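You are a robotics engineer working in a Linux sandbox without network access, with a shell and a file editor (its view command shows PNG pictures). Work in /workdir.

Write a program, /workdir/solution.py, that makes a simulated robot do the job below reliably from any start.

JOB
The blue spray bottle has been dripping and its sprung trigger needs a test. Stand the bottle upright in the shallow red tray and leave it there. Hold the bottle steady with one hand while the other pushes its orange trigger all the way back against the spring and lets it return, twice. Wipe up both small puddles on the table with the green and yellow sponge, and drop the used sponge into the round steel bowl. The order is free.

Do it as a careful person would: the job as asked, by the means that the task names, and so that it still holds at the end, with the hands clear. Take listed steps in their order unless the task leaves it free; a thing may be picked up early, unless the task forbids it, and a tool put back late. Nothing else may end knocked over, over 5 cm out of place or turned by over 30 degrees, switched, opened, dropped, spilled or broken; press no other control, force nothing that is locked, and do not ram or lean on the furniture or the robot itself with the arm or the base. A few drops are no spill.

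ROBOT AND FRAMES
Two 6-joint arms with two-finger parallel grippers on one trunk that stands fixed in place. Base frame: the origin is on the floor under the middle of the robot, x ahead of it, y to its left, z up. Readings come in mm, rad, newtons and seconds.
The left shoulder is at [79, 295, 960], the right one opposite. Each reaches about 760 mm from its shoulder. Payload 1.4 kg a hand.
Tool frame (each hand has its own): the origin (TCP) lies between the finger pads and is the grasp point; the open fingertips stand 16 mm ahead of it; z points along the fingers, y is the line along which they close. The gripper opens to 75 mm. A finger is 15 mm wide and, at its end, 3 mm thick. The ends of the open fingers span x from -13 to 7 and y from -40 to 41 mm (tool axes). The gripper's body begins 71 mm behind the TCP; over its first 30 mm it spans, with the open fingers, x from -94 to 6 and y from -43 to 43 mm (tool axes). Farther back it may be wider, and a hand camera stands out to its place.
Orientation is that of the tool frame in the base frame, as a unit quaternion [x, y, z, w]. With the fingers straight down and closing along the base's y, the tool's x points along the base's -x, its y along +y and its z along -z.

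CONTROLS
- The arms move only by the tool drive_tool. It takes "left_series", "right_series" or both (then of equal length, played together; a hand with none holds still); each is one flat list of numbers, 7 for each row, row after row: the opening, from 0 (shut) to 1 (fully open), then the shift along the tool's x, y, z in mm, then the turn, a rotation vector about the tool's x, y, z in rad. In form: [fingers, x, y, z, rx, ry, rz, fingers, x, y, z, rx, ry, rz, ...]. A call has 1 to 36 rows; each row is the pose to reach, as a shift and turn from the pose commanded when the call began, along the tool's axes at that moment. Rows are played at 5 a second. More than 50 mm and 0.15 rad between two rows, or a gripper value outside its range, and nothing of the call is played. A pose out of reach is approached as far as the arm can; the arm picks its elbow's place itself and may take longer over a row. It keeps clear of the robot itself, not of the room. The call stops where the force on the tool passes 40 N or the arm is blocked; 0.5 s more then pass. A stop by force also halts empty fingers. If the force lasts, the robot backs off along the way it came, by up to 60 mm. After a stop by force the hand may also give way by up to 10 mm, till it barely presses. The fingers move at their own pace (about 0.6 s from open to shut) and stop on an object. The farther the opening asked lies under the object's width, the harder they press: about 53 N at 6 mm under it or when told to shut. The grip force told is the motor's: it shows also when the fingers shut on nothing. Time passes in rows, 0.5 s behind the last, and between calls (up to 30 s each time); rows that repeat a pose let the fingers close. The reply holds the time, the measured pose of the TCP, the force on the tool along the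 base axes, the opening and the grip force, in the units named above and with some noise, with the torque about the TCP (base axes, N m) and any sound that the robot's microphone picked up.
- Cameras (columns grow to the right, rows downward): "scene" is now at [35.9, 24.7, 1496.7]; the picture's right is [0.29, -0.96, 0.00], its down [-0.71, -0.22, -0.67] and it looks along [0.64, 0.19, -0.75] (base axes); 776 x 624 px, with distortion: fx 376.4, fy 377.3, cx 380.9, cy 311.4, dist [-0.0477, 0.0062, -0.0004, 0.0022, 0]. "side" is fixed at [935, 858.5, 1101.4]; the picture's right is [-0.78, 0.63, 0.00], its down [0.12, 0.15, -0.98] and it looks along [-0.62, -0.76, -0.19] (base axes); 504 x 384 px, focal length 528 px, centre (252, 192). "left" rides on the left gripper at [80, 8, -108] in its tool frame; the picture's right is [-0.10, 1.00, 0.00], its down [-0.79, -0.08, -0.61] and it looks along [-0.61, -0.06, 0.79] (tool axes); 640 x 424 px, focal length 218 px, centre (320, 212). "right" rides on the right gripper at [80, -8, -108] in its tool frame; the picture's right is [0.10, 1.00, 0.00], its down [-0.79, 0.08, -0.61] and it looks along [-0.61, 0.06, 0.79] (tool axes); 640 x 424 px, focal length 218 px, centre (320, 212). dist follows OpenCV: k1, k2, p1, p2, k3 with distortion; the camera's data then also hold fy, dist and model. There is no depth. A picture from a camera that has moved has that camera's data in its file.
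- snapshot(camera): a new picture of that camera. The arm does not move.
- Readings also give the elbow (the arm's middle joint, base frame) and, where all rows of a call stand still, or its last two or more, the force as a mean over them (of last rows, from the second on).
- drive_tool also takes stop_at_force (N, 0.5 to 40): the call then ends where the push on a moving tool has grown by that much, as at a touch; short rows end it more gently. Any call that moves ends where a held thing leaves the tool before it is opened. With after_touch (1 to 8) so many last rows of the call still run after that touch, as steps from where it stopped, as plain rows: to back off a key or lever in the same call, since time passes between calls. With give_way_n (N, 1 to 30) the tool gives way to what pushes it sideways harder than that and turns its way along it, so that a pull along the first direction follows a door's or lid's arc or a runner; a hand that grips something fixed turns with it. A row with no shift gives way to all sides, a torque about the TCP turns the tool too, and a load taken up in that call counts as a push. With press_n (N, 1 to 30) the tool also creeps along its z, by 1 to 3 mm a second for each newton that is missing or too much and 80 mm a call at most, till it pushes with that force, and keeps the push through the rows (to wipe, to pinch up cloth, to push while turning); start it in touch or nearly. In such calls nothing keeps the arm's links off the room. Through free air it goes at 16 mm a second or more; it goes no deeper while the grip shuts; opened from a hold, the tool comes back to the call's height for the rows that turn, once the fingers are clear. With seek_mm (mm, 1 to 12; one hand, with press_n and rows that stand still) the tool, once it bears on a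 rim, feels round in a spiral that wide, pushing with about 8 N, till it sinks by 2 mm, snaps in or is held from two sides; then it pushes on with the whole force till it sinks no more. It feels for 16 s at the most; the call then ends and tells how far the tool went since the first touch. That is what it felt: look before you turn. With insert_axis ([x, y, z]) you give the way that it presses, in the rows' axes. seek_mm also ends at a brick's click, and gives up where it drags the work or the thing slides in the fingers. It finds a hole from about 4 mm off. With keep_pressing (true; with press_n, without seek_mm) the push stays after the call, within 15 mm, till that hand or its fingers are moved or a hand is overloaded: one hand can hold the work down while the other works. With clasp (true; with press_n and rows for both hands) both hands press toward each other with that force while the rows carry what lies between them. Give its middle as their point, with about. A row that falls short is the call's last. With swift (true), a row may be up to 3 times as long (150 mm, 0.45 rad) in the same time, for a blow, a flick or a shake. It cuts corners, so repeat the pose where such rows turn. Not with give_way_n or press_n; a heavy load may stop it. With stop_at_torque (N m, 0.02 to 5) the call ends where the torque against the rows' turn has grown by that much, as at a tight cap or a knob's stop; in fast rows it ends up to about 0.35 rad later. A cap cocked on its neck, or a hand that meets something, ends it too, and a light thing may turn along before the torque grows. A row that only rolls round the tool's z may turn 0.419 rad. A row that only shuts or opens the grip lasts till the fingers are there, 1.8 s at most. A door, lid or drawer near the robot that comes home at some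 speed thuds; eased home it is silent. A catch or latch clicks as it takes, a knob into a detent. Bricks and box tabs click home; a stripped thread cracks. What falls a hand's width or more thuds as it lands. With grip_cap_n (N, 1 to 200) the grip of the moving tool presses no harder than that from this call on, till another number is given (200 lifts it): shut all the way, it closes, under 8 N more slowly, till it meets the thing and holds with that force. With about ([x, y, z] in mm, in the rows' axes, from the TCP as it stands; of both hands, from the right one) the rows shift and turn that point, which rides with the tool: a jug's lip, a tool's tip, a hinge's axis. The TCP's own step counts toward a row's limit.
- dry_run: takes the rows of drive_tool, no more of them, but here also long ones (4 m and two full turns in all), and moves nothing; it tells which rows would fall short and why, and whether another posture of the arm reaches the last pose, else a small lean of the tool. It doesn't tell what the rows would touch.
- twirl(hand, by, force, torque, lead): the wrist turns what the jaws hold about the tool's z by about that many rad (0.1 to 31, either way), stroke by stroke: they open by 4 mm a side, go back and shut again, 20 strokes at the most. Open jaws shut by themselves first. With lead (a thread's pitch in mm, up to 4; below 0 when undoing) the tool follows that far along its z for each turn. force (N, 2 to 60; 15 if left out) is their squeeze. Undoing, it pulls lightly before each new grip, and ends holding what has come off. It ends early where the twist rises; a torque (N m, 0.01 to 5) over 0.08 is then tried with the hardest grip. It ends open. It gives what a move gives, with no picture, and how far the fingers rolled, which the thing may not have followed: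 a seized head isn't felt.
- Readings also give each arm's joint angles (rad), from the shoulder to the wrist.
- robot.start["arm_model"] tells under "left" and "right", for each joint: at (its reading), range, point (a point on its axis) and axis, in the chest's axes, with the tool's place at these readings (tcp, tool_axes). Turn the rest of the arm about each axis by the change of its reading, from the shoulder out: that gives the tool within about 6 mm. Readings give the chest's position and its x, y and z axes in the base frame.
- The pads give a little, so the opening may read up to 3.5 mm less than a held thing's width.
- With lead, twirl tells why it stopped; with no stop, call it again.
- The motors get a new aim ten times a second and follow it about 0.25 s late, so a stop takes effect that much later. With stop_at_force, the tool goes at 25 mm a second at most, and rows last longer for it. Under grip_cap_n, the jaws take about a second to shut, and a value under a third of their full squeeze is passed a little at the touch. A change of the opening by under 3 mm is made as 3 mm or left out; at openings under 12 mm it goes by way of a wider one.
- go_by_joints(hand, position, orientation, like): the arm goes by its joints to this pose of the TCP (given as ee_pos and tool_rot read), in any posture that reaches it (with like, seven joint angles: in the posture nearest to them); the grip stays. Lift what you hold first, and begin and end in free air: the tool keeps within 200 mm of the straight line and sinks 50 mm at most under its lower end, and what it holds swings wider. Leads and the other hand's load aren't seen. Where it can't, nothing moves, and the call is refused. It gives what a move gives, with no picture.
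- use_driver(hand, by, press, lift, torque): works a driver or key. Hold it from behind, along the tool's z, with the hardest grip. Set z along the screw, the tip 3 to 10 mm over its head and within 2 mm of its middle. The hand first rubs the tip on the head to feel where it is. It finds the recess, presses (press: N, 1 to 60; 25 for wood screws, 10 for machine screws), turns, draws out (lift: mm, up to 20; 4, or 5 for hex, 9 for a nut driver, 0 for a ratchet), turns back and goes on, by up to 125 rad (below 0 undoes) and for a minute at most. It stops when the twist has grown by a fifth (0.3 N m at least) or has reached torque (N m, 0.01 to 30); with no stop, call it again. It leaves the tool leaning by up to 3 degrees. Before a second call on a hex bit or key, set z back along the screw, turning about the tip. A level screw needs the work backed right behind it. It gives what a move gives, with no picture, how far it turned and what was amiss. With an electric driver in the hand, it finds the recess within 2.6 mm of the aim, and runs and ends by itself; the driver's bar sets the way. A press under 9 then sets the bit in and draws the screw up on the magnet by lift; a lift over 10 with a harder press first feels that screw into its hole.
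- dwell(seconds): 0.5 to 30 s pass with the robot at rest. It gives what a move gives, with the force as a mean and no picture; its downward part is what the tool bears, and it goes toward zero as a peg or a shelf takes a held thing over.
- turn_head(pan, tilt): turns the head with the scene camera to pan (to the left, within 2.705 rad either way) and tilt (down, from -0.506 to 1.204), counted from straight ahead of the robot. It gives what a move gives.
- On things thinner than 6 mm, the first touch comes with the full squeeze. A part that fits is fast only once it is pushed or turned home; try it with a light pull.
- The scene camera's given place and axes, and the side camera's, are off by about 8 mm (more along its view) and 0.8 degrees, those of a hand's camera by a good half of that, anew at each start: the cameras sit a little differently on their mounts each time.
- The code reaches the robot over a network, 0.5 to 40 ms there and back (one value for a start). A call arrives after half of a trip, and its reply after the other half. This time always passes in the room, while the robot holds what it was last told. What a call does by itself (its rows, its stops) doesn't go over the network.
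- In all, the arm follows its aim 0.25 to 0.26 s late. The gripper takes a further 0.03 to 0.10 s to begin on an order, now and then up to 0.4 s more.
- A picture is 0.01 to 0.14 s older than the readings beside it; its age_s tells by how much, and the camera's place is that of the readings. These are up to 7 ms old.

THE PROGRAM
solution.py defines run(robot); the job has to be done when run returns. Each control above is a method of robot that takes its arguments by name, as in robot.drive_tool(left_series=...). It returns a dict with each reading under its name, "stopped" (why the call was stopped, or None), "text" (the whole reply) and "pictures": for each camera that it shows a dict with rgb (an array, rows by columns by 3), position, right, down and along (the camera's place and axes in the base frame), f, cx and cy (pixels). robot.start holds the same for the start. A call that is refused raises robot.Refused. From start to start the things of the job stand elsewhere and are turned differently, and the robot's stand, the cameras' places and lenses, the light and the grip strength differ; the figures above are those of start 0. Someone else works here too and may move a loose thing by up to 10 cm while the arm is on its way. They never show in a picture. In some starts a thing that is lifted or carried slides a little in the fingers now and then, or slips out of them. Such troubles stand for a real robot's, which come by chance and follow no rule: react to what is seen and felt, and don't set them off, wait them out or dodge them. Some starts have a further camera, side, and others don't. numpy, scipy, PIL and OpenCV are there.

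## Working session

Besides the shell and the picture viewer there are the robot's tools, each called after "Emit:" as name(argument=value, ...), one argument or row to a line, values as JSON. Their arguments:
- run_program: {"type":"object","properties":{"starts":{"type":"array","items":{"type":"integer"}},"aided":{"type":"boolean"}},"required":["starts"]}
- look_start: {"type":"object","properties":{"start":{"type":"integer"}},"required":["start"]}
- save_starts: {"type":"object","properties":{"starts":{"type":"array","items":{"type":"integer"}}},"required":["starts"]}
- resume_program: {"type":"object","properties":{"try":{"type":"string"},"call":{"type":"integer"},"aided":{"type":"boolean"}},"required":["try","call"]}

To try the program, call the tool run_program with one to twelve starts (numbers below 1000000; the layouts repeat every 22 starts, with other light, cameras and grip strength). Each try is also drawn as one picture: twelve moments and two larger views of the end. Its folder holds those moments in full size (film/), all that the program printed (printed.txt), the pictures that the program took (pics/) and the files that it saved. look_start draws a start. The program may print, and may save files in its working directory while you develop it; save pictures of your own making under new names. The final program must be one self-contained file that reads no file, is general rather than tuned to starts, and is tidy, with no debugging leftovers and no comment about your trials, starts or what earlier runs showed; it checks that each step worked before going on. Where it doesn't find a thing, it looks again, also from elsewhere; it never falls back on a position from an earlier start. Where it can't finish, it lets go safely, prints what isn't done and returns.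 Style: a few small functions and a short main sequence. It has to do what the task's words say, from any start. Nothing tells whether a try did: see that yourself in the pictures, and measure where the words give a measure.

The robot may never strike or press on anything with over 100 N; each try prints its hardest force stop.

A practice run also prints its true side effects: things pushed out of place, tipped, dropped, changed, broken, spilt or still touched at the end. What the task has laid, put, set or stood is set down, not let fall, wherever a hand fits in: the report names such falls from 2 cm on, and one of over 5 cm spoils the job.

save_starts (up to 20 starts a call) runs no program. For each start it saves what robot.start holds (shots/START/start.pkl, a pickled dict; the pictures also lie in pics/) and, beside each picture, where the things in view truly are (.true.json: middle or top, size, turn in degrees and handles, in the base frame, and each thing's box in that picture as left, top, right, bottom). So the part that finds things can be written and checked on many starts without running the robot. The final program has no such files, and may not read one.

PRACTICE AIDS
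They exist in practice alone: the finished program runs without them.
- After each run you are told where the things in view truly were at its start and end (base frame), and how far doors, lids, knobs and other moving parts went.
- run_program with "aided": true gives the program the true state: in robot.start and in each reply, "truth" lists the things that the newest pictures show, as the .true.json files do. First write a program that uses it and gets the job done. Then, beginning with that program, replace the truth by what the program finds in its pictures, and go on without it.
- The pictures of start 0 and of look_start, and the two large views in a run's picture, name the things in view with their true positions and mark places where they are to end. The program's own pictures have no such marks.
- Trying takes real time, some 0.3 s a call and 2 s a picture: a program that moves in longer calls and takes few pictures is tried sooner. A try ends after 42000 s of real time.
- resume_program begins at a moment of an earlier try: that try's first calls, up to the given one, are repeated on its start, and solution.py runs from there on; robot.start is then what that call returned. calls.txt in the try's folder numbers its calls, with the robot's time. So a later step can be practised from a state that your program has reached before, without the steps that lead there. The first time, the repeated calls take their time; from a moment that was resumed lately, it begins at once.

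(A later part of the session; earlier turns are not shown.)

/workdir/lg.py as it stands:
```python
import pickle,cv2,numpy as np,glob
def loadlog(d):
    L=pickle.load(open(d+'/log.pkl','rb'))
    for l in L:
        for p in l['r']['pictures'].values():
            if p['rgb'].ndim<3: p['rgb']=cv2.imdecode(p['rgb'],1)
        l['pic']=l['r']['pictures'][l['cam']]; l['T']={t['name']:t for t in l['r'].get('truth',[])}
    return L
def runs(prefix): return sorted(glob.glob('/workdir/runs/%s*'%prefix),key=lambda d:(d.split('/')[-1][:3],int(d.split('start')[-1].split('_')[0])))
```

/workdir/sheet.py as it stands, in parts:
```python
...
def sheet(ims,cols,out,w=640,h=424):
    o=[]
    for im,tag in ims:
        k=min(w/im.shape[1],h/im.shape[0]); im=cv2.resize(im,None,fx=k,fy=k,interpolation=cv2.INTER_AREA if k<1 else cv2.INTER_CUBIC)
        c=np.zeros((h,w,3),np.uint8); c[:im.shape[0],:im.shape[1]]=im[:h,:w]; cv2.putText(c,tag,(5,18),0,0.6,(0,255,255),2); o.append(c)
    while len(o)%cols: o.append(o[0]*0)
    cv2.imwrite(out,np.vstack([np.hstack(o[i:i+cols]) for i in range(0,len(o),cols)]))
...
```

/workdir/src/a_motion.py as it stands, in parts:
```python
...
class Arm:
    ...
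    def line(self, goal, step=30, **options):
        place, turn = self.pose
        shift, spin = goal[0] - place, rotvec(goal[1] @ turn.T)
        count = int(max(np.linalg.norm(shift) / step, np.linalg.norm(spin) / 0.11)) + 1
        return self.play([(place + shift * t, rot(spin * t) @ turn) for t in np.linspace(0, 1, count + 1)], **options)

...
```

Emit:
run_program(
  starts=[0,1,2,3,4,5,6,7,8,9,10],
  aided=true,
)

```text
start 0: the program ran to its end; ended at 19 s after 22 calls; force stops 0; side effects: sponge was laid on the spill, not wiped over it; picture: runs/009_start0/film.png
truly, at the start (base frame, mm): spray bottle middle [420.0, -103.0, 872.0], turned -177.0 degrees; red scrap tray middle [555.0, -55.0, 771.0], turned -110.0 degrees; glass cleaner bottle trigger middle [451.0, -101.0, 940.0], turned to -0.0 degrees (shut 0.0, open 20.0); sponge middle [469.0, 268.0, 776.0]; rinse bowl middle [536.0, 453.0, 791.0], turned 124.0 degrees; steel dish middle [500.0, -500.0, 771.0], turned -90.0 degrees; pierced flasher leaf middle [501.0, -500.0, 765.0], turned -88.0 degrees; spoilt leaf middle [539.0, -49.0, 765.0], turned -102.0 degrees
truly, at the end (base frame, mm): spray bottle middle [420.0, -103.0, 872.0], turned -177.0 degrees; red scrap tray middle [555.0, -55.0, 771.0], turned -110.0 degrees; glass cleaner bottle trigger middle [451.0, -101.0, 940.0], turned to -0.0 degrees (shut 0.0, open 20.0); sponge middle [469.0, 268.0, 776.0]; rinse bowl middle [536.0, 453.0, 791.0], turned 124.0 degrees; spoilt leaf middle [539.0, -49.0, 765.0], turned -102.0 degrees; spoilt leaf middle [573.0, -61.0, 765.0], turned 83.0 degrees; marker cap middle [725.0, -46.0, 780.0], turned -169.0 degrees; marker pen middle [716.0, 6.0, 779.0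], turned -169.0 degrees
truly, parts that move: glass cleaner bottle trigger turns from 0 (shut) to 20 (open) degrees: -0 at the start, -0 to -0 on the way, -0 at the end

start 1: the program ran to its end; ended at 23 s after 24 calls; force stops 0; side effects: sponge was laid on the spill, not wiped over it; picture: runs/009_start1/film.png
truly, at the start (base frame, mm): spray bottle middle [453.0, -205.0, 872.0], turned -164.0 degrees; red scrap tray middle [473.0, -83.0, 771.0], turned 156.0 degrees; glass cleaner bottle trigger middle [483.0, -196.0, 940.0], turned to -0.0 degrees (shut 0.0, open 20.0); sponge middle [405.0, 180.0, 776.0]; rinse bowl middle [435.0, 344.0, 791.0], turned 175.0 degrees; steel dish middle [450.0, -550.0, 771.0], turned -90.0 degrees; pierced flasher leaf middle [451.0, -550.0, 765.0], turned -88.0 degrees; spoilt leaf middle [480.0, -67.0, 765.0], turned 164.0 degrees; spoilt leaf middle [466.0, -100.0, 765.0], turned -11.0 degrees
truly, at the end (base frame, mm): spray bottle middle [453.0, -205.0, 872.0], turned -164.0 degrees; red scrap tray middle [473.0, -83.0, 771.0], turned 156.0 degrees; glass cleaner bottle trigger middle [483.0, -196.0, 940.0], turned to -0.0 degrees (shut 0.0, open 20.0); sponge middle [405.0, 180.0, 776.0]; rinse bowl middle [435.0, 344.0, 791.0], turned 175.0 degrees; spoilt leaf middle [466.0, -100.0, 765.0], turned -11.0 degrees; spoilt leaf middle [480.0, -67.0, 765.0], turned 164.0 degrees; marker cap middle [675.0, -96.0, 780.0], turned -169.0 degrees; marker pen middle [666.0, -44.0, 779.0], turned -169.0 degrees; marked disc middle [750.0, -250.0, 773.0], turned -90.0 degrees; teak board middle [750.0, -165.0, 766.0], turned -90.0 degrees; steel dish middle [450.0, -550.0, 771.0], turned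 -90.0 degrees; pierced flasher leaf middle [451.0, -550.0, 765.0], turned -88.0 degrees; soldering iron middle [762.0, -397.0, 782.0], turned -90.0 degrees
truly, parts that move: glass cleaner bottle trigger turns from 0 (shut) to 20 (open) degrees: -0 at the start, -0 to -0 on the way, -0 at the end

start 2: the program ran to its end; ended at 21 s after 20 calls; force stops 0; side effects: sponge was laid on the spill, not wiped over it; picture: runs/009_start2/film.png
truly, at the start (base frame, mm): spray bottle middle [516.0, -228.0, 872.0], turned 164.0 degrees; red scrap tray middle [507.0, -100.0, 771.0], turned -159.0 degrees; glass cleaner bottle trigger middle [546.0, -236.0, 940.0], turned to -0.0 degrees (shut 0.0, open 20.0); sponge middle [356.0, 116.0, 776.0]; rinse bowl middle [442.0, 424.0, 791.0], turned -62.0 degrees; steel dish middle [450.0, -550.0, 771.0], turned -90.0 degrees; pierced flasher leaf middle [451.0, -550.0, 765.0], turned -88.0 degrees; spoilt leaf middle [501.0, -84.0, 765.0], turned -151.0 degrees
truly, at the end (base frame, mm): spray bottle middle [516.0, -228.0, 872.0], turned 164.0 degrees; red scrap tray middle [507.0, -100.0, 771.0], turned -159.0 degrees; glass cleaner bottle trigger middle [546.0, -236.0, 940.0], turned to -0.0 degrees (shut 0.0, open 20.0); sponge middle [356.0, 116.0, 776.0]; rinse bowl middle [442.0, 424.0, 791.0], turned -62.0 degrees; spoilt leaf middle [514.0, -117.0, 765.0], turned 34.0 degrees; spoilt leaf middle [501.0, -84.0, 765.0], turned -151.0 degrees; marker cap middle [675.0, -96.0, 780.0], turned -169.0 degrees; marker pen middle [666.0, -44.0, 779.0], turned -169.0 degrees; marked disc middle [750.0, -250.0, 773.0], turned -90.0 degrees; teak board middle [750.0, -165.0, 766.0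], turned -90.0 degrees; soldering iron middle [762.0, -397.0, 782.0], turned -90.0 degrees; steel dish middle [450.0, -550.0, 771.0], turned -90.0 degrees; pierced flasher leaf middle [451.0, -550.0, 765.0], turned -88.0 degrees; green disc middle [805.0, -55.0, 773.0], turned -78.0 degrees; iron stand middle [645.0, -555.0, 787.0], turned -90.0 degrees
truly, parts that move: glass cleaner bottle trigger turns from 0 (shut) to 20 (open) degrees: -0 at the start, -0 to -0 on the way, -0 at the end

start 3: the program ran to its end; ended at 22 s after 20 calls; force stops 0; side effects: sponge was laid on the spill, not wiped over it; picture: runs/009_start3/film.png
truly, at the start (base frame, mm): spray bottle middle [443.0, -241.0, 872.0], turned -76.0 degrees; red scrap tray middle [445.0, -55.0, 771.0], turned -23.0 degrees; glass cleaner bottle trigger middle [436.0, -211.0, 940.0], turned to -0.0 degrees (shut 0.0, open 20.0); sponge middle [358.0, 232.0, 776.0]; rinse bowl middle [446.0, 446.0, 791.0], turned -47.0 degrees; steel dish middle [450.0, -500.0, 771.0], turned -90.0 degrees; pierced flasher leaf middle [451.0, -500.0, 765.0], turned -88.0 degrees; spoilt leaf middle [452.0, -38.0, 765.0], turned 171.0 degrees; spoilt leaf middle [438.0, -71.0, 765.0], turned -15.0 degrees; iron stand middle [645.0, -505.0, 787.0], turned -90.0 degrees
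truly, at the end (base frame, mm): spray bottle middle [443.0, -241.0, 872.0], turned -76.0 degrees; red scrap tray middle [445.0, -55.0, 771.0], turned -23.0 degrees; glass cleaner bottle trigger middle [436.0, -211.0, 940.0], turned to -0.0 degrees (shut 0.0, open 20.0); sponge middle [358.0, 232.0, 776.0]; rinse bowl middle [446.0, 446.0, 791.0], turned -47.0 degrees; spoilt leaf middle [438.0, -71.0, 765.0], turned -15.0 degrees; spoilt leaf middle [452.0, -38.0, 765.0], turned 171.0 degrees; marker cap middle [675.0, -46.0, 780.0], turned -169.0 degrees; steel dish middle [450.0, -500.0, 771.0], turned -90.0 degrees; pierced flasher leaf middle [451.0, -500.0, 765.0], turned -88.0 degrees; marker pen middle [666.0, 6.0, 779.0], turned -169.0 degrees; marked disc middle [750.0, -200.0, 773.0], turned -90.0 degrees; teak board middle [750.0, -115.0, 766.0], turned -90.0 degrees; soldering iron middle [762.0, -347.0, 782.0], turned -90.0 degrees; iron stand middle [645.0, -505.0, 787.0], turned -90.0 degrees
truly, parts that move: glass cleaner bottle trigger turns from 0 (shut) to 20 (open) degrees: -0 at the start, -0 to -0 on the way, -0 at the end

start 4: the program ran to its end; ended at 20 s after 20 calls; force stops 0; side effects: sponge was laid on the spill, not wiped over it; picture: runs/009_start4/film.png
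truly, at the start (base frame, mm): spray bottle middle [364.0, -263.0, 872.0], turned 76.0 degrees; red scrap tray middle [423.0, -53.0, 771.0], turned 62.0 degrees; glass cleaner bottle trigger middle [357.0, -293.0, 940.0], turned to -0.0 degrees (shut 0.0, open 20.0); sponge middle [400.0, 237.0, 776.0]; rinse bowl middle [438.0, 485.0, 791.0], turned 173.0 degrees; spoilt leaf middle [406.0, -45.0, 765.0], turned -105.0 degrees; spoilt leaf middle [438.0, -61.0, 765.0], turned 70.0 degrees; rough flasher leaf middle [665.0, 334.0, 761.0], turned -70.0 degrees
truly, at the end (base frame, mm): spray bottle middle [364.0, -263.0, 872.0], turned 76.0 degrees; red scrap tray middle [423.0, -53.0, 771.0], turned 62.0 degrees; glass cleaner bottle trigger middle [357.0, -293.0, 940.0], turned to -0.0 degrees (shut 0.0, open 20.0); sponge middle [400.0, 237.0, 776.0]; rinse bowl middle [438.0, 485.0, 791.0], turned 173.0 degrees; steel dish middle [450.0, -500.0, 771.0], turned -90.0 degrees; pierced flasher leaf middle [451.0, -500.0, 765.0], turned -88.0 degrees; spoilt leaf middle [438.0, -61.0, 765.0], turned 70.0 degrees; spoilt leaf middle [406.0, -45.0, 765.0], turned -105.0 degrees; iron stand middle [645.0, -505.0, 787.0], turned -90.0 degrees
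truly, parts that move: glass cleaner bottle trigger turns from 0 (shut) to 20 (open) degrees: -0 at the start, -0 to -0 on the way, -0 at the end

start 5: the program ran to its end; ended at 19 s after 20 calls; force stops 0; side effects: sponge was laid on the spill, not wiped over it; picture: runs/009_start5/film.png
truly, at the start (base frame, mm): spray bottle middle [444.0, -352.0, 872.0], turned -90.0 degrees; red scrap tray middle [435.0, -86.0, 771.0], turned 141.0 degrees; glass cleaner bottle trigger middle [444.0, -321.0, 940.0], turned to -0.0 degrees (shut 0.0, open 20.0); sponge middle [422.0, 163.0, 776.0]; rinse bowl middle [501.0, 357.0, 791.0], turned 170.0 degrees; spoilt leaf middle [423.0, -101.0, 765.0], turned -26.0 degrees; spoilt leaf middle [446.0, -73.0, 765.0], turned 149.0 degrees; marker cap middle [675.0, -96.0, 780.0], turned -169.0 degrees; marker pen middle [666.0, -44.0, 779.0], turned -169.0 degrees
truly, at the end (base frame, mm): spray bottle middle [444.0, -352.0, 872.0], turned -90.0 degrees; red scrap tray middle [435.0, -86.0, 771.0], turned 141.0 degrees; glass cleaner bottle trigger middle [444.0, -321.0, 940.0], turned to -0.0 degrees (shut 0.0, open 20.0); sponge middle [422.0, 163.0, 776.0]; rinse bowl middle [501.0, 357.0, 791.0], turned 170.0 degrees; spoilt leaf middle [423.0, -101.0, 765.0], turned -26.0 degrees; steel dish middle [450.0, -550.0, 771.0], turned -90.0 degrees; pierced flasher leaf middle [451.0, -550.0, 765.0], turned -88.0 degrees; spoilt leaf middle [446.0, -73.0, 765.0], turned 149.0 degrees; marker cap middle [675.0, -96.0, 780.0], turned -169.0 degrees; marked disc middle [750.0, -250.0, 773.0], turned -90.0 degrees; iron stand middle [645.0, -555.0, 787.0], turned -90.0 degrees; soldering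 iron middle [762.0, -397.0, 782.0], turned -90.0 degrees; teak board middle [750.0, -165.0, 766.0], turned -90.0 degrees; marker pen middle [666.0, -44.0, 779.0], turned -169.0 degrees
truly, parts that move: glass cleaner bottle trigger turns from 0 (shut) to 20 (open) degrees: -0 at the start, -0 to -0 on the way, -0 at the end

start 6: the program ran to its end; ended at 21 s after 19 calls; force stops 0; side effects: sponge was laid on the spill, not wiped over it; picture: runs/009_start6/film.png
truly, at the start (base frame, mm): spray bottle middle [368.0, -321.0, 872.0], turned 87.0 degrees; red scrap tray middle [373.0, -153.0, 771.0], turned 162.0 degrees; glass cleaner bottle trigger middle [366.0, -351.0, 940.0], turned to -0.0 degrees (shut 0.0, open 20.0); sponge middle [388.0, 119.0, 776.0]; rinse bowl middle [410.0, 340.0, 791.0], turned 168.0 degrees; spoilt leaf middle [378.0, -137.0, 765.0], turned 170.0 degrees; spoilt leaf middle [367.0, -171.0, 765.0], turned -5.0 degrees; marker pen middle [616.0, -94.0, 779.0], turned -169.0 degrees; marker cap middle [625.0, -146.0, 780.0], turned -169.0 degrees
truly, at the end (base frame, mm): spray bottle middle [368.0, -321.0, 872.0], turned 87.0 degrees; red scrap tray middle [373.0, -153.0, 771.0], turned 162.0 degrees; glass cleaner bottle trigger middle [366.0, -351.0, 940.0], turned to -0.0 degrees (shut 0.0, open 20.0); sponge middle [388.0, 119.0, 776.0]; rinse bowl middle [410.0, 340.0, 791.0], turned 168.0 degrees; spoilt leaf middle [367.0, -171.0, 765.0], turned -5.0 degrees; spoilt leaf middle [378.0, -137.0, 765.0], turned 170.0 degrees; marker cap middle [625.0, -146.0, 780.0], turned -169.0 degrees; marker pen middle [616.0, -94.0, 779.0], turned -169.0 degrees; marked disc middle [700.0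, -300.0, 773.0], turned -90.0 degrees; teak board middle [700.0, -215.0, 766.0], turned -90.0 degrees; steel dish middle [400.0, -600.0, 771.0], turned -90.0 degrees; pierced flasher leaf middle [401.0, -600.0, 765.0], turned -88.0 degrees; soldering iron middle [712.0, -447.0, 782.0], turned -90.0 degrees
truly, parts that move: glass cleaner bottle trigger turns from 0 (shut) to 20 (open) degrees: -0 at the start, -0 to -0 on the way, -0 at the end

start 7: the program ran to its end; ended at 22 s after 24 calls; force stops 0; side effects: sponge was laid on the spill, not wiped over it; picture: runs/009_start7/film.png
truly, at the start (base frame, mm): spray bottle middle [452.0, -404.0, 872.0], turned 90.0 degrees; red scrap tray middle [496.0, -139.0, 771.0], turned 99.0 degrees; glass cleaner bottle trigger middle [452.0, -434.0, 940.0], turned to -0.0 degrees (shut 0.0, open 20.0); sponge middle [455.0, 145.0, 776.0]; rinse bowl middle [479.0, 317.0, 791.0], turned -157.0 degrees; steel dish middle [500.0, -600.0, 771.0], turned -90.0 degrees; pierced flasher leaf middle [501.0, -600.0, 765.0], turned -88.0 degrees; spoilt leaf middle [478.0, -142.0, 765.0], turned -68.0 degrees; spoilt leaf middle [513.0, -136.0, 765.0], turned 107.0 degrees
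truly, at the end (base frame, mm): spray bottle middle [452.0, -404.0, 872.0], turned 90.0 degrees; red scrap tray middle [496.0, -139.0, 771.0], turned 99.0 degrees; glass cleaner bottle trigger middle [452.0, -434.0, 940.0], turned to -0.0 degrees (shut 0.0, open 20.0); sponge middle [455.0, 145.0, 776.0]; rinse bowl middle [479.0, 317.0, 791.0], turned -157.0 degrees; spoilt leaf middle [478.0, -142.0, 765.0], turned -68.0 degrees; spoilt leaf middle [513.0, -136.0, 765.0], turned 107.0 degrees; steel dish middle [500.0, -600.0, 771.0], turned -90.0 degrees; pierced flasher leaf middle [501.0, -600.0, 765.0], turned -88.0 degrees; marker cap middle [725.0, -146.0, 780.0], turned -169.0 degrees; marked disc middle [800.0, -300.0, 773.0], turned -90.0 degrees; iron stand middle [695.0, -605.0, 787.0], turned -90.0 degrees; soldering iron middle [812.0, -447.0, 782.0], turned -90.0 degrees; marker pen middle [716.0, -94.0, 779.0], turned -169.0 degrees; teak board middle [800.0, -215.0, 766.0], turned -90.0 degrees
truly, parts that move: glass cleaner bottle trigger turns from 0 (shut) to 20 (open) degrees: -0 at the start, -0 to -0 on the way, -0 at the end

start 8: the program ran to its end; ended at 24 s after 21 calls; force stops 0; side effects: sponge was laid on the spill, not wiped over it; picture: runs/009_start8/film.png
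truly, at the start (base frame, mm): spray bottle middle [440.0, -346.0, 872.0], turned 66.0 degrees; red scrap tray middle [410.0, -84.0, 771.0], turned -11.0 degrees; glass cleaner bottle trigger middle [427.0, -374.0, 940.0], turned to -0.0 degrees (shut 0.0, open 20.0); sponge middle [389.0, 169.0, 776.0]; rinse bowl middle [454.0, 399.0, 791.0], turned -176.0 degrees; spoilt leaf middle [407.0, -101.0, 765.0], turned -3.0 degrees; spoilt leaf middle [413.0, -66.0, 765.0], turned -178.0 degrees; marker cap middle [675.0, -96.0, 780.0], turned -169.0 degrees
truly, at the end (base frame, mm): spray bottle middle [440.0, -346.0, 872.0], turned 66.0 degrees; red scrap tray middle [410.0, -84.0, 771.0], turned -11.0 degrees; glass cleaner bottle trigger middle [427.0, -374.0, 940.0], turned to -0.0 degrees (shut 0.0, open 20.0); sponge middle [389.0, 169.0, 776.0]; rinse bowl middle [454.0, 399.0, 791.0], turned -176.0 degrees; steel dish middle [450.0, -550.0, 771.0], turned -90.0 degrees; pierced flasher leaf middle [451.0, -550.0, 765.0], turned -88.0 degrees; spoilt leaf middle [407.0, -101.0, 765.0], turned -3.0 degrees; iron stand middle [645.0, -555.0, 787.0], turned -90.0 degrees; spoilt leaf middle [413.0, -66.0, 765.0], turned -178.0 degrees; soldering iron middle [762.0, -397.0, 782.0], turned -90.0 degrees; marked disc middle [750.0, -250.0, 773.0], turned -90.0 degrees; marker cap middle [675.0, -96.0, 780.0], turned -169.0 degrees; teak board middle [750.0, -165.0, 766.0], turned -90.0 degrees
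truly, parts that move: glass cleaner bottle trigger turns from 0 (shut) to 20 (open) degrees: -0 at the start, -0 to -0 on the way, -0 at the end

start 9: the program ran to its end; ended at 18 s after 19 calls; force stops 0; side effects: sponge was laid on the spill, not wiped over it; picture: runs/009_start9/film.png
truly, at the start (base frame, mm): spray bottle middle [501.0, -222.0, 872.0], turned 71.0 degrees; red scrap tray middle [385.0, -79.0, 771.0], turned 15.0 degrees; glass cleaner bottle trigger middle [492.0, -251.0, 940.0], turned to -0.0 degrees (shut 0.0, open 20.0); sponge middle [393.0, 215.0, 776.0]; rinse bowl middle [446.0, 374.0, 791.0], turned -161.0 degrees; steel dish middle [450.0, -550.0, 771.0], turned -90.0 degrees; pierced flasher leaf middle [451.0, -550.0, 765.0], turned -88.0 degrees; spoilt leaf middle [380.0, -61.0, 765.0], turned -152.0 degrees; spoilt leaf middle [390.0, -96.0, 765.0], turned 23.0 degrees
truly, at the end (base frame, mm): spray bottle middle [501.0, -222.0, 872.0], turned 71.0 degrees; red scrap tray middle [385.0, -79.0, 771.0], turned 15.0 degrees; glass cleaner bottle trigger middle [492.0, -251.0, 940.0], turned to -0.0 degrees (shut 0.0, open 20.0); sponge middle [393.0, 215.0, 776.0]; rinse bowl middle [446.0, 374.0, 791.0], turned -161.0 degrees; spoilt leaf middle [390.0, -96.0, 765.0], turned 23.0 degrees; spoilt leaf middle [380.0, -61.0, 765.0], turned -152.0 degrees; marker cap middle [675.0, -96.0, 780.0], turned -169.0 degrees; marked disc middle [750.0, -250.0, 773.0], turned -90.0 degrees; marker pen middle [666.0, -44.0, 779.0], turned -169.0 degrees; teak board middle [750.0, -165.0, 766.0], turned -90.0 degrees; soldering iron middle [762.0, -397.0, 782.0], turned -90.0 degrees; steel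 dish middle [450.0, -550.0, 771.0], turned -90.0 degrees; pierced flasher leaf middle [451.0, -550.0, 765.0], turned -88.0 degrees; iron stand middle [645.0, -555.0, 787.0], turned -90.0 degrees; green disc middle [805.0, -55.0, 773.0], turned -78.0 degrees
truly, parts that move: glass cleaner bottle trigger turns from 0 (shut) to 20 (open) degrees: -0 at the start, -0 to -0 on the way, -0 at the end

start 10: the program ran to its end; ended at 18 s after 21 calls; force stops 0; side effects: sponge was laid on the spill, not wiped over it; picture: runs/009_start10/film.png
truly, at the start (base frame, mm): spray bottle middle [462.0, -340.0, 872.0], turned 1.0 degrees; red scrap tray middle [417.0, -115.0, 771.0], turned -149.0 degrees; glass cleaner bottle trigger middle [431.0, -341.0, 940.0], turned to -0.0 degrees (shut 0.0, open 20.0); sponge middle [393.0, 173.0, 776.0]; rinse bowl middle [408.0, 343.0, 791.0], turned 98.0 degrees; steel dish middle [450.0, -550.0, 771.0], turned -90.0 degrees; pierced flasher leaf middle [451.0, -550.0, 765.0], turned -88.0 degrees; spoilt leaf middle [408.0, -100.0, 765.0], turned -141.0 degrees; spoilt leaf middle [427.0, -131.0, 765.0], turned 44.0 degrees
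truly, at the end (base frame, mm): spray bottle middle [462.0, -340.0, 872.0], turned 1.0 degrees; red scrap tray middle [417.0, -115.0, 771.0], turned -149.0 degrees; glass cleaner bottle trigger middle [431.0, -341.0, 940.0], turned to -0.0 degrees (shut 0.0, open 20.0); sponge middle [393.0, 173.0, 776.0]; rinse bowl middle [408.0, 343.0, 791.0], turned 98.0 degrees; spoilt leaf middle [427.0, -131.0, 765.0], turned 44.0 degrees; steel dish middle [450.0, -550.0, 771.0], turned -90.0 degrees; pierced flasher leaf middle [451.0, -550.0, 765.0], turned -88.0 degrees; spoilt leaf middle [408.0, -100.0, 765.0], turned -141.0 degrees; iron stand middle [645.0, -555.0, 787.0], turned -90.0 degrees; soldering iron middle [762.0, -397.0, 782.0], turned -90.0 degrees; marked disc middle [750.0, -250.0, 773.0], turned -90.0 degrees; marker cap middle [675.0, -96.0, 780.0], turned -169.0 degrees; teak board middle [750.0, -165.0, 766.0], turned -90.0 degrees; marker pen middle [666.0, -44.0, 779.0], turned -169.0 degrees
truly, parts that move: glass cleaner bottle trigger turns from 0 (shut) to 20 (open) degrees: -0 at the start, -0 to -0 on the way, -0 at the end
```

```bash
cd /workdir; grep -hE "slack|bottle|STOP|Error|calls" runs/009_*/printed.txt | paste - - - | cut -c1-150; cat > t2.py <<'E'
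from lg import *; from sheet import sheet
R=runs('009'); ims=[]
for d in R:
    L=loadlog(d); ims.append((L[0]['pic']['rgb'][150:440,90:690,::-1],d[-7:]))
sheet(ims,2,'v/a.png',900,435)
E
python3 t2.py
```

```text
sponge slack 0.8829790318593458	bottle 0.3 [ 0. 30.  0.]	calls 22 real 29
sponge slack 0.7225962967751316	bottle 0.3 [ 0. 30.  0.]	calls 24 real 36
sponge slack 0.6435583914431593	bottle 0.3 [180.  30.   0.]	calls 21 real 30
sponge slack 0.6856106187157871	bottle 0.3 [ 0. 30.  0.]	calls 20 real 29
sponge slack 0.5443763023159849	bottle 0.01 [180.  15.   0.]	calls 20 real 34
sponge slack 0.6167867285589788	bottle 0.19 [180.  30.   0.]	calls 20 real 29
sponge slack 0.7594348113635618	bottle 0.02 [180.  15.   0.]	calls 20 real 32
sponge slack 0.7519752306098815	bottle 0.09 [0. 0. 0.]	calls 19 real 34
sponge slack 0.9062127959669874	bottle 0.04 [ 0. 30.  0.]	calls 24 real 37
sponge slack 0.512172856157677	bottle 0.14 [180.  30.   0.]	calls 21 real 37
sponge slack 0.5680128216115845	bottle 0.29 [180.  45.   0.]	calls 19 real 31
```

View /workdir/v/a.png

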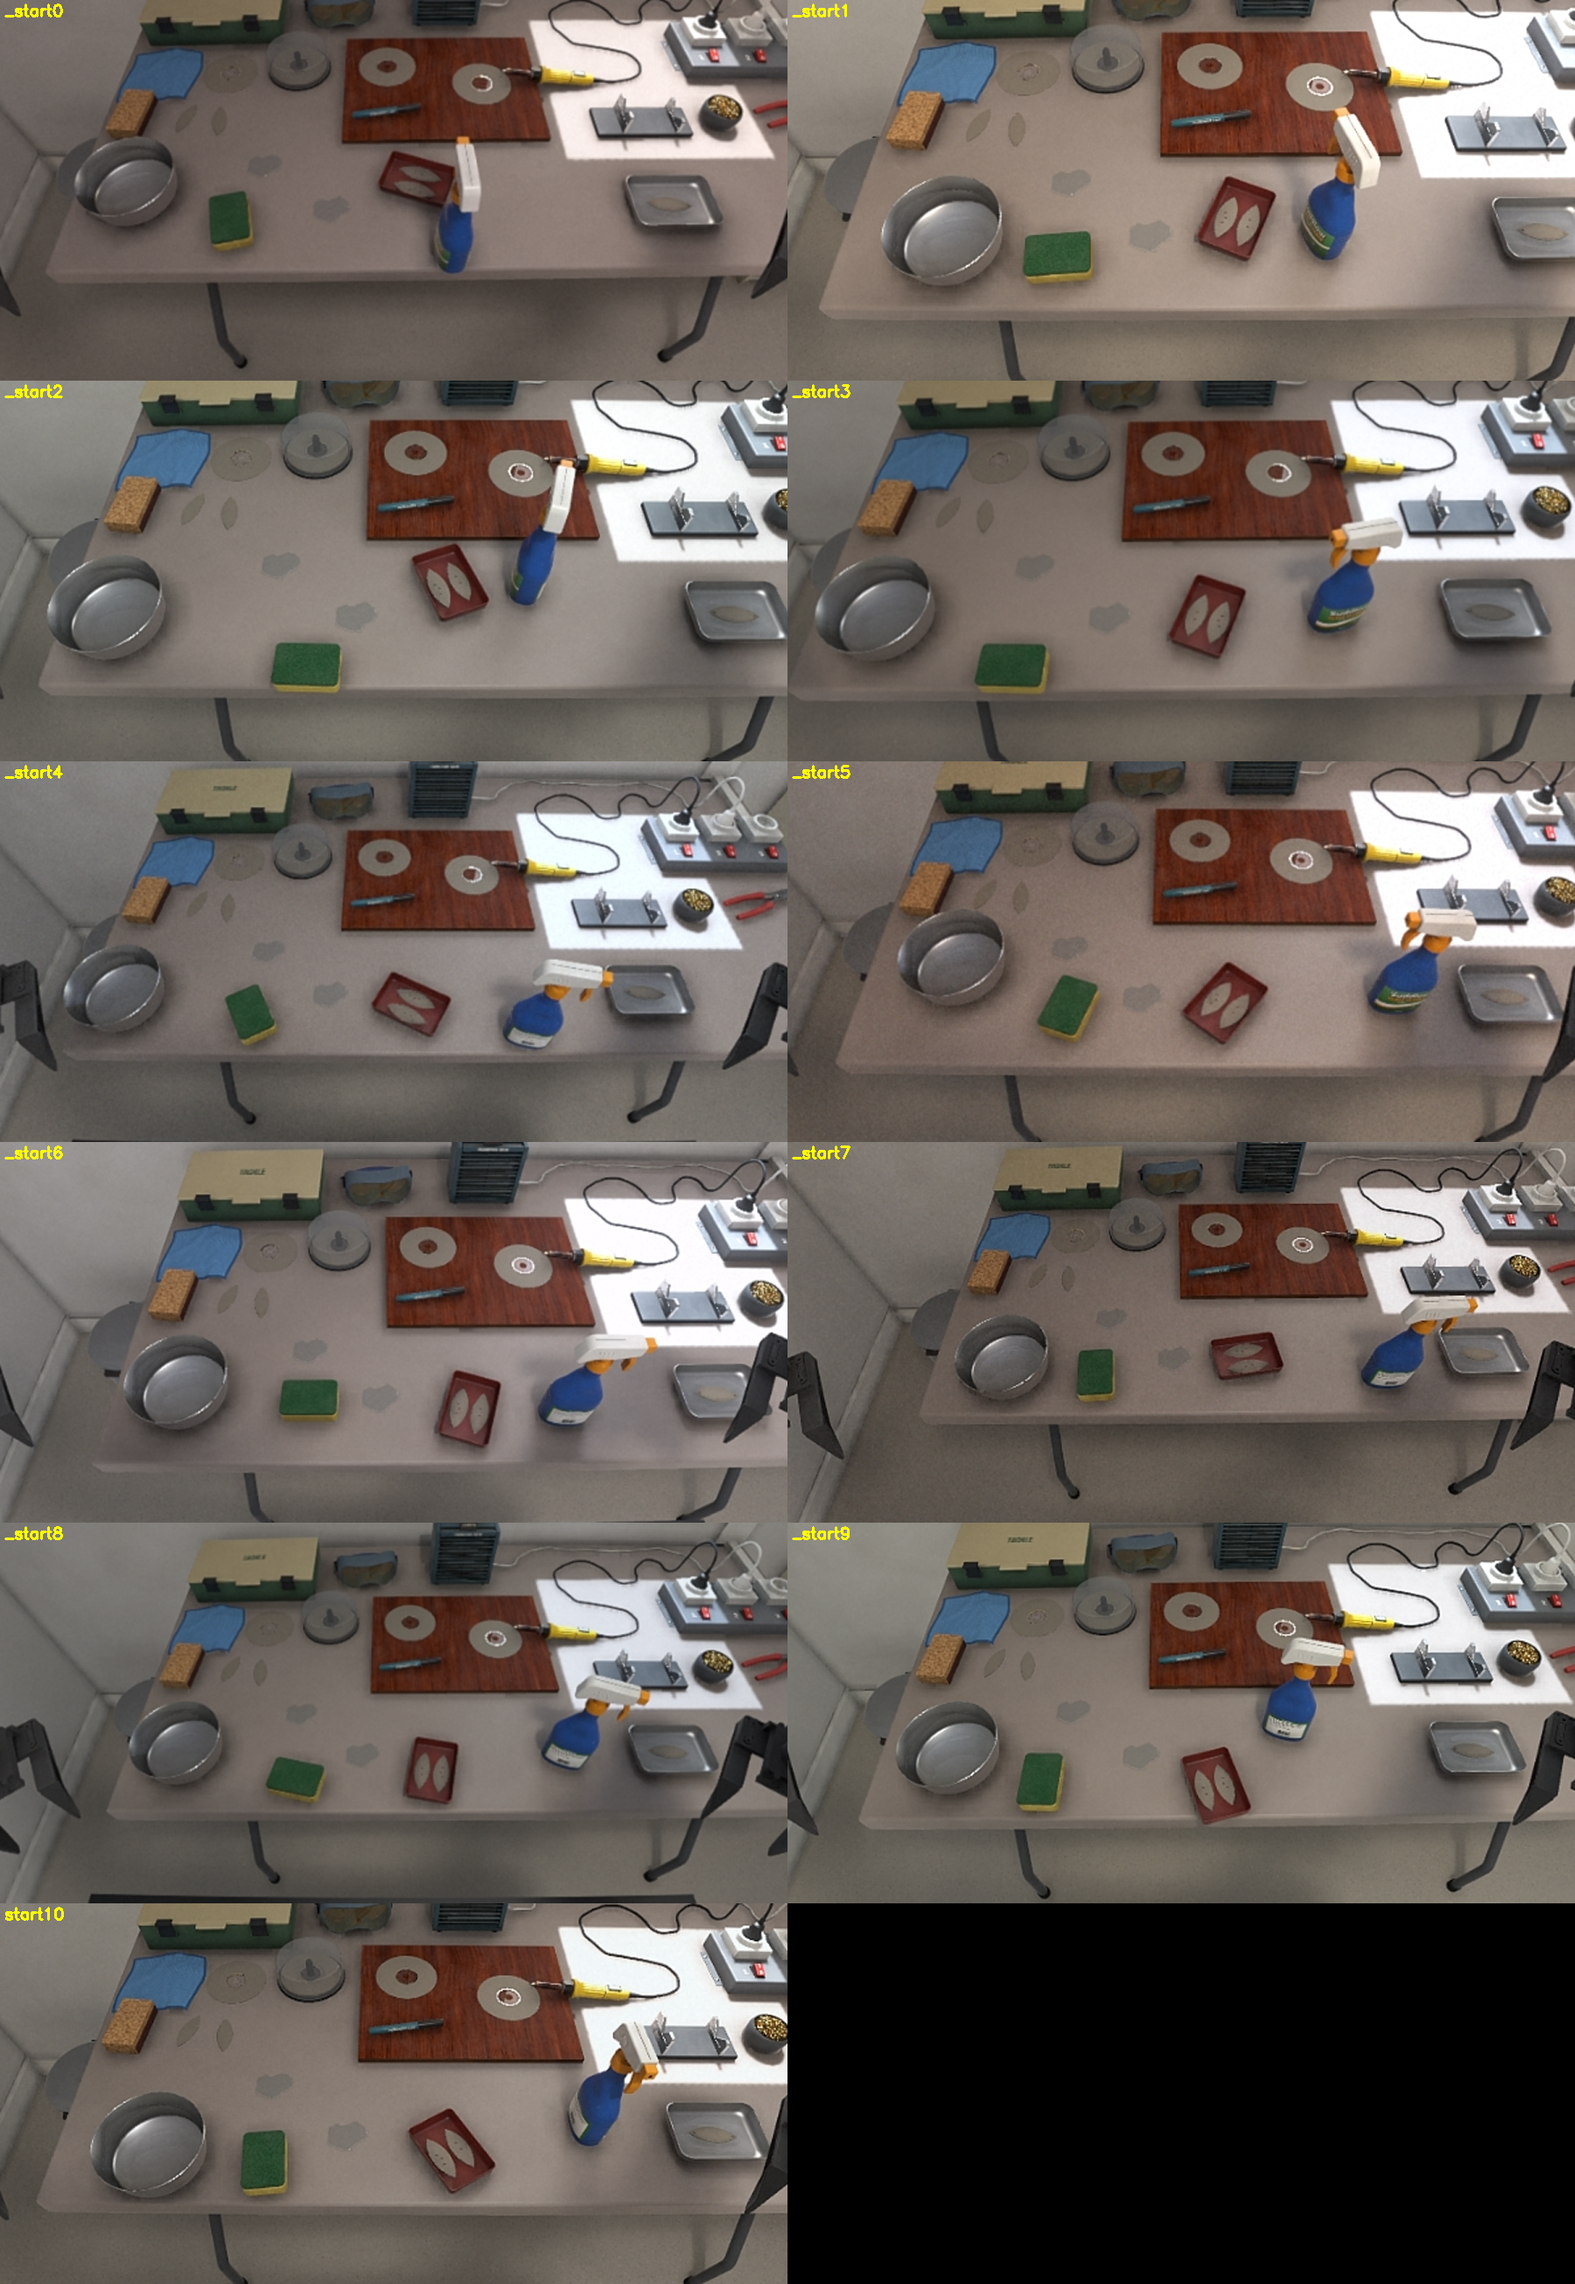

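```bash
cd /workdir; cat > t3.py <<'E'
from lg import *; from sheet import sheet
R=runs('009'); ims=[]
for d in (R[0],R[2],R[5],R[9]):
    L=loadlog(d)
    for i in (1,3,4,5,7): ims.append((L[i]['pic']['rgb'][:,:,::-1],d[-7:]+L[i]['tag']))
sheet(ims,5,'v/a.png',400,265)
hs=[]
for d in R:
    L=loadlog(d); im=cv2.GaussianBlur(L[0]['pic']['rgb'],(0,0),0.7)[180:400,100:680]
    h=cv2.cvtColor(im.astype(np.float32)/255,cv2.COLOR_RGB2HSV).reshape(-1,3); hs.append(h)
h=np.vstack(hs); H=np.histogram2d((h[:,0]+30)%360,h[:,1],bins=(360,100),range=((0,360),(0,1)))[0]
im=cv2.applyColorMap(np.uint8(np.clip(np.log1p(H.T[::-1])*32,0,255)),cv2.COLORMAP_JET); im=cv2.resize(im,(1440,400),interpolation=0)
for a in range(0,360,15): cv2.putText(im,str(a-30),(a*4,12),0,0.4,(255,255,255)); cv2.line(im,(a*4,14),(a*4,24),(255,255,255))
for s in range(0,100,10): cv2.putText(im,str(s),(0,400-s*4),0,0.4,(255,255,255))
a=cv2.imread('v/a.png'); im=np.hstack([im,np.zeros((400,560,3),np.uint8)]); cv2.imwrite('v/a.png',np.vstack([a,im]))
E
python3 t3.py
```

```text
(no output)
```

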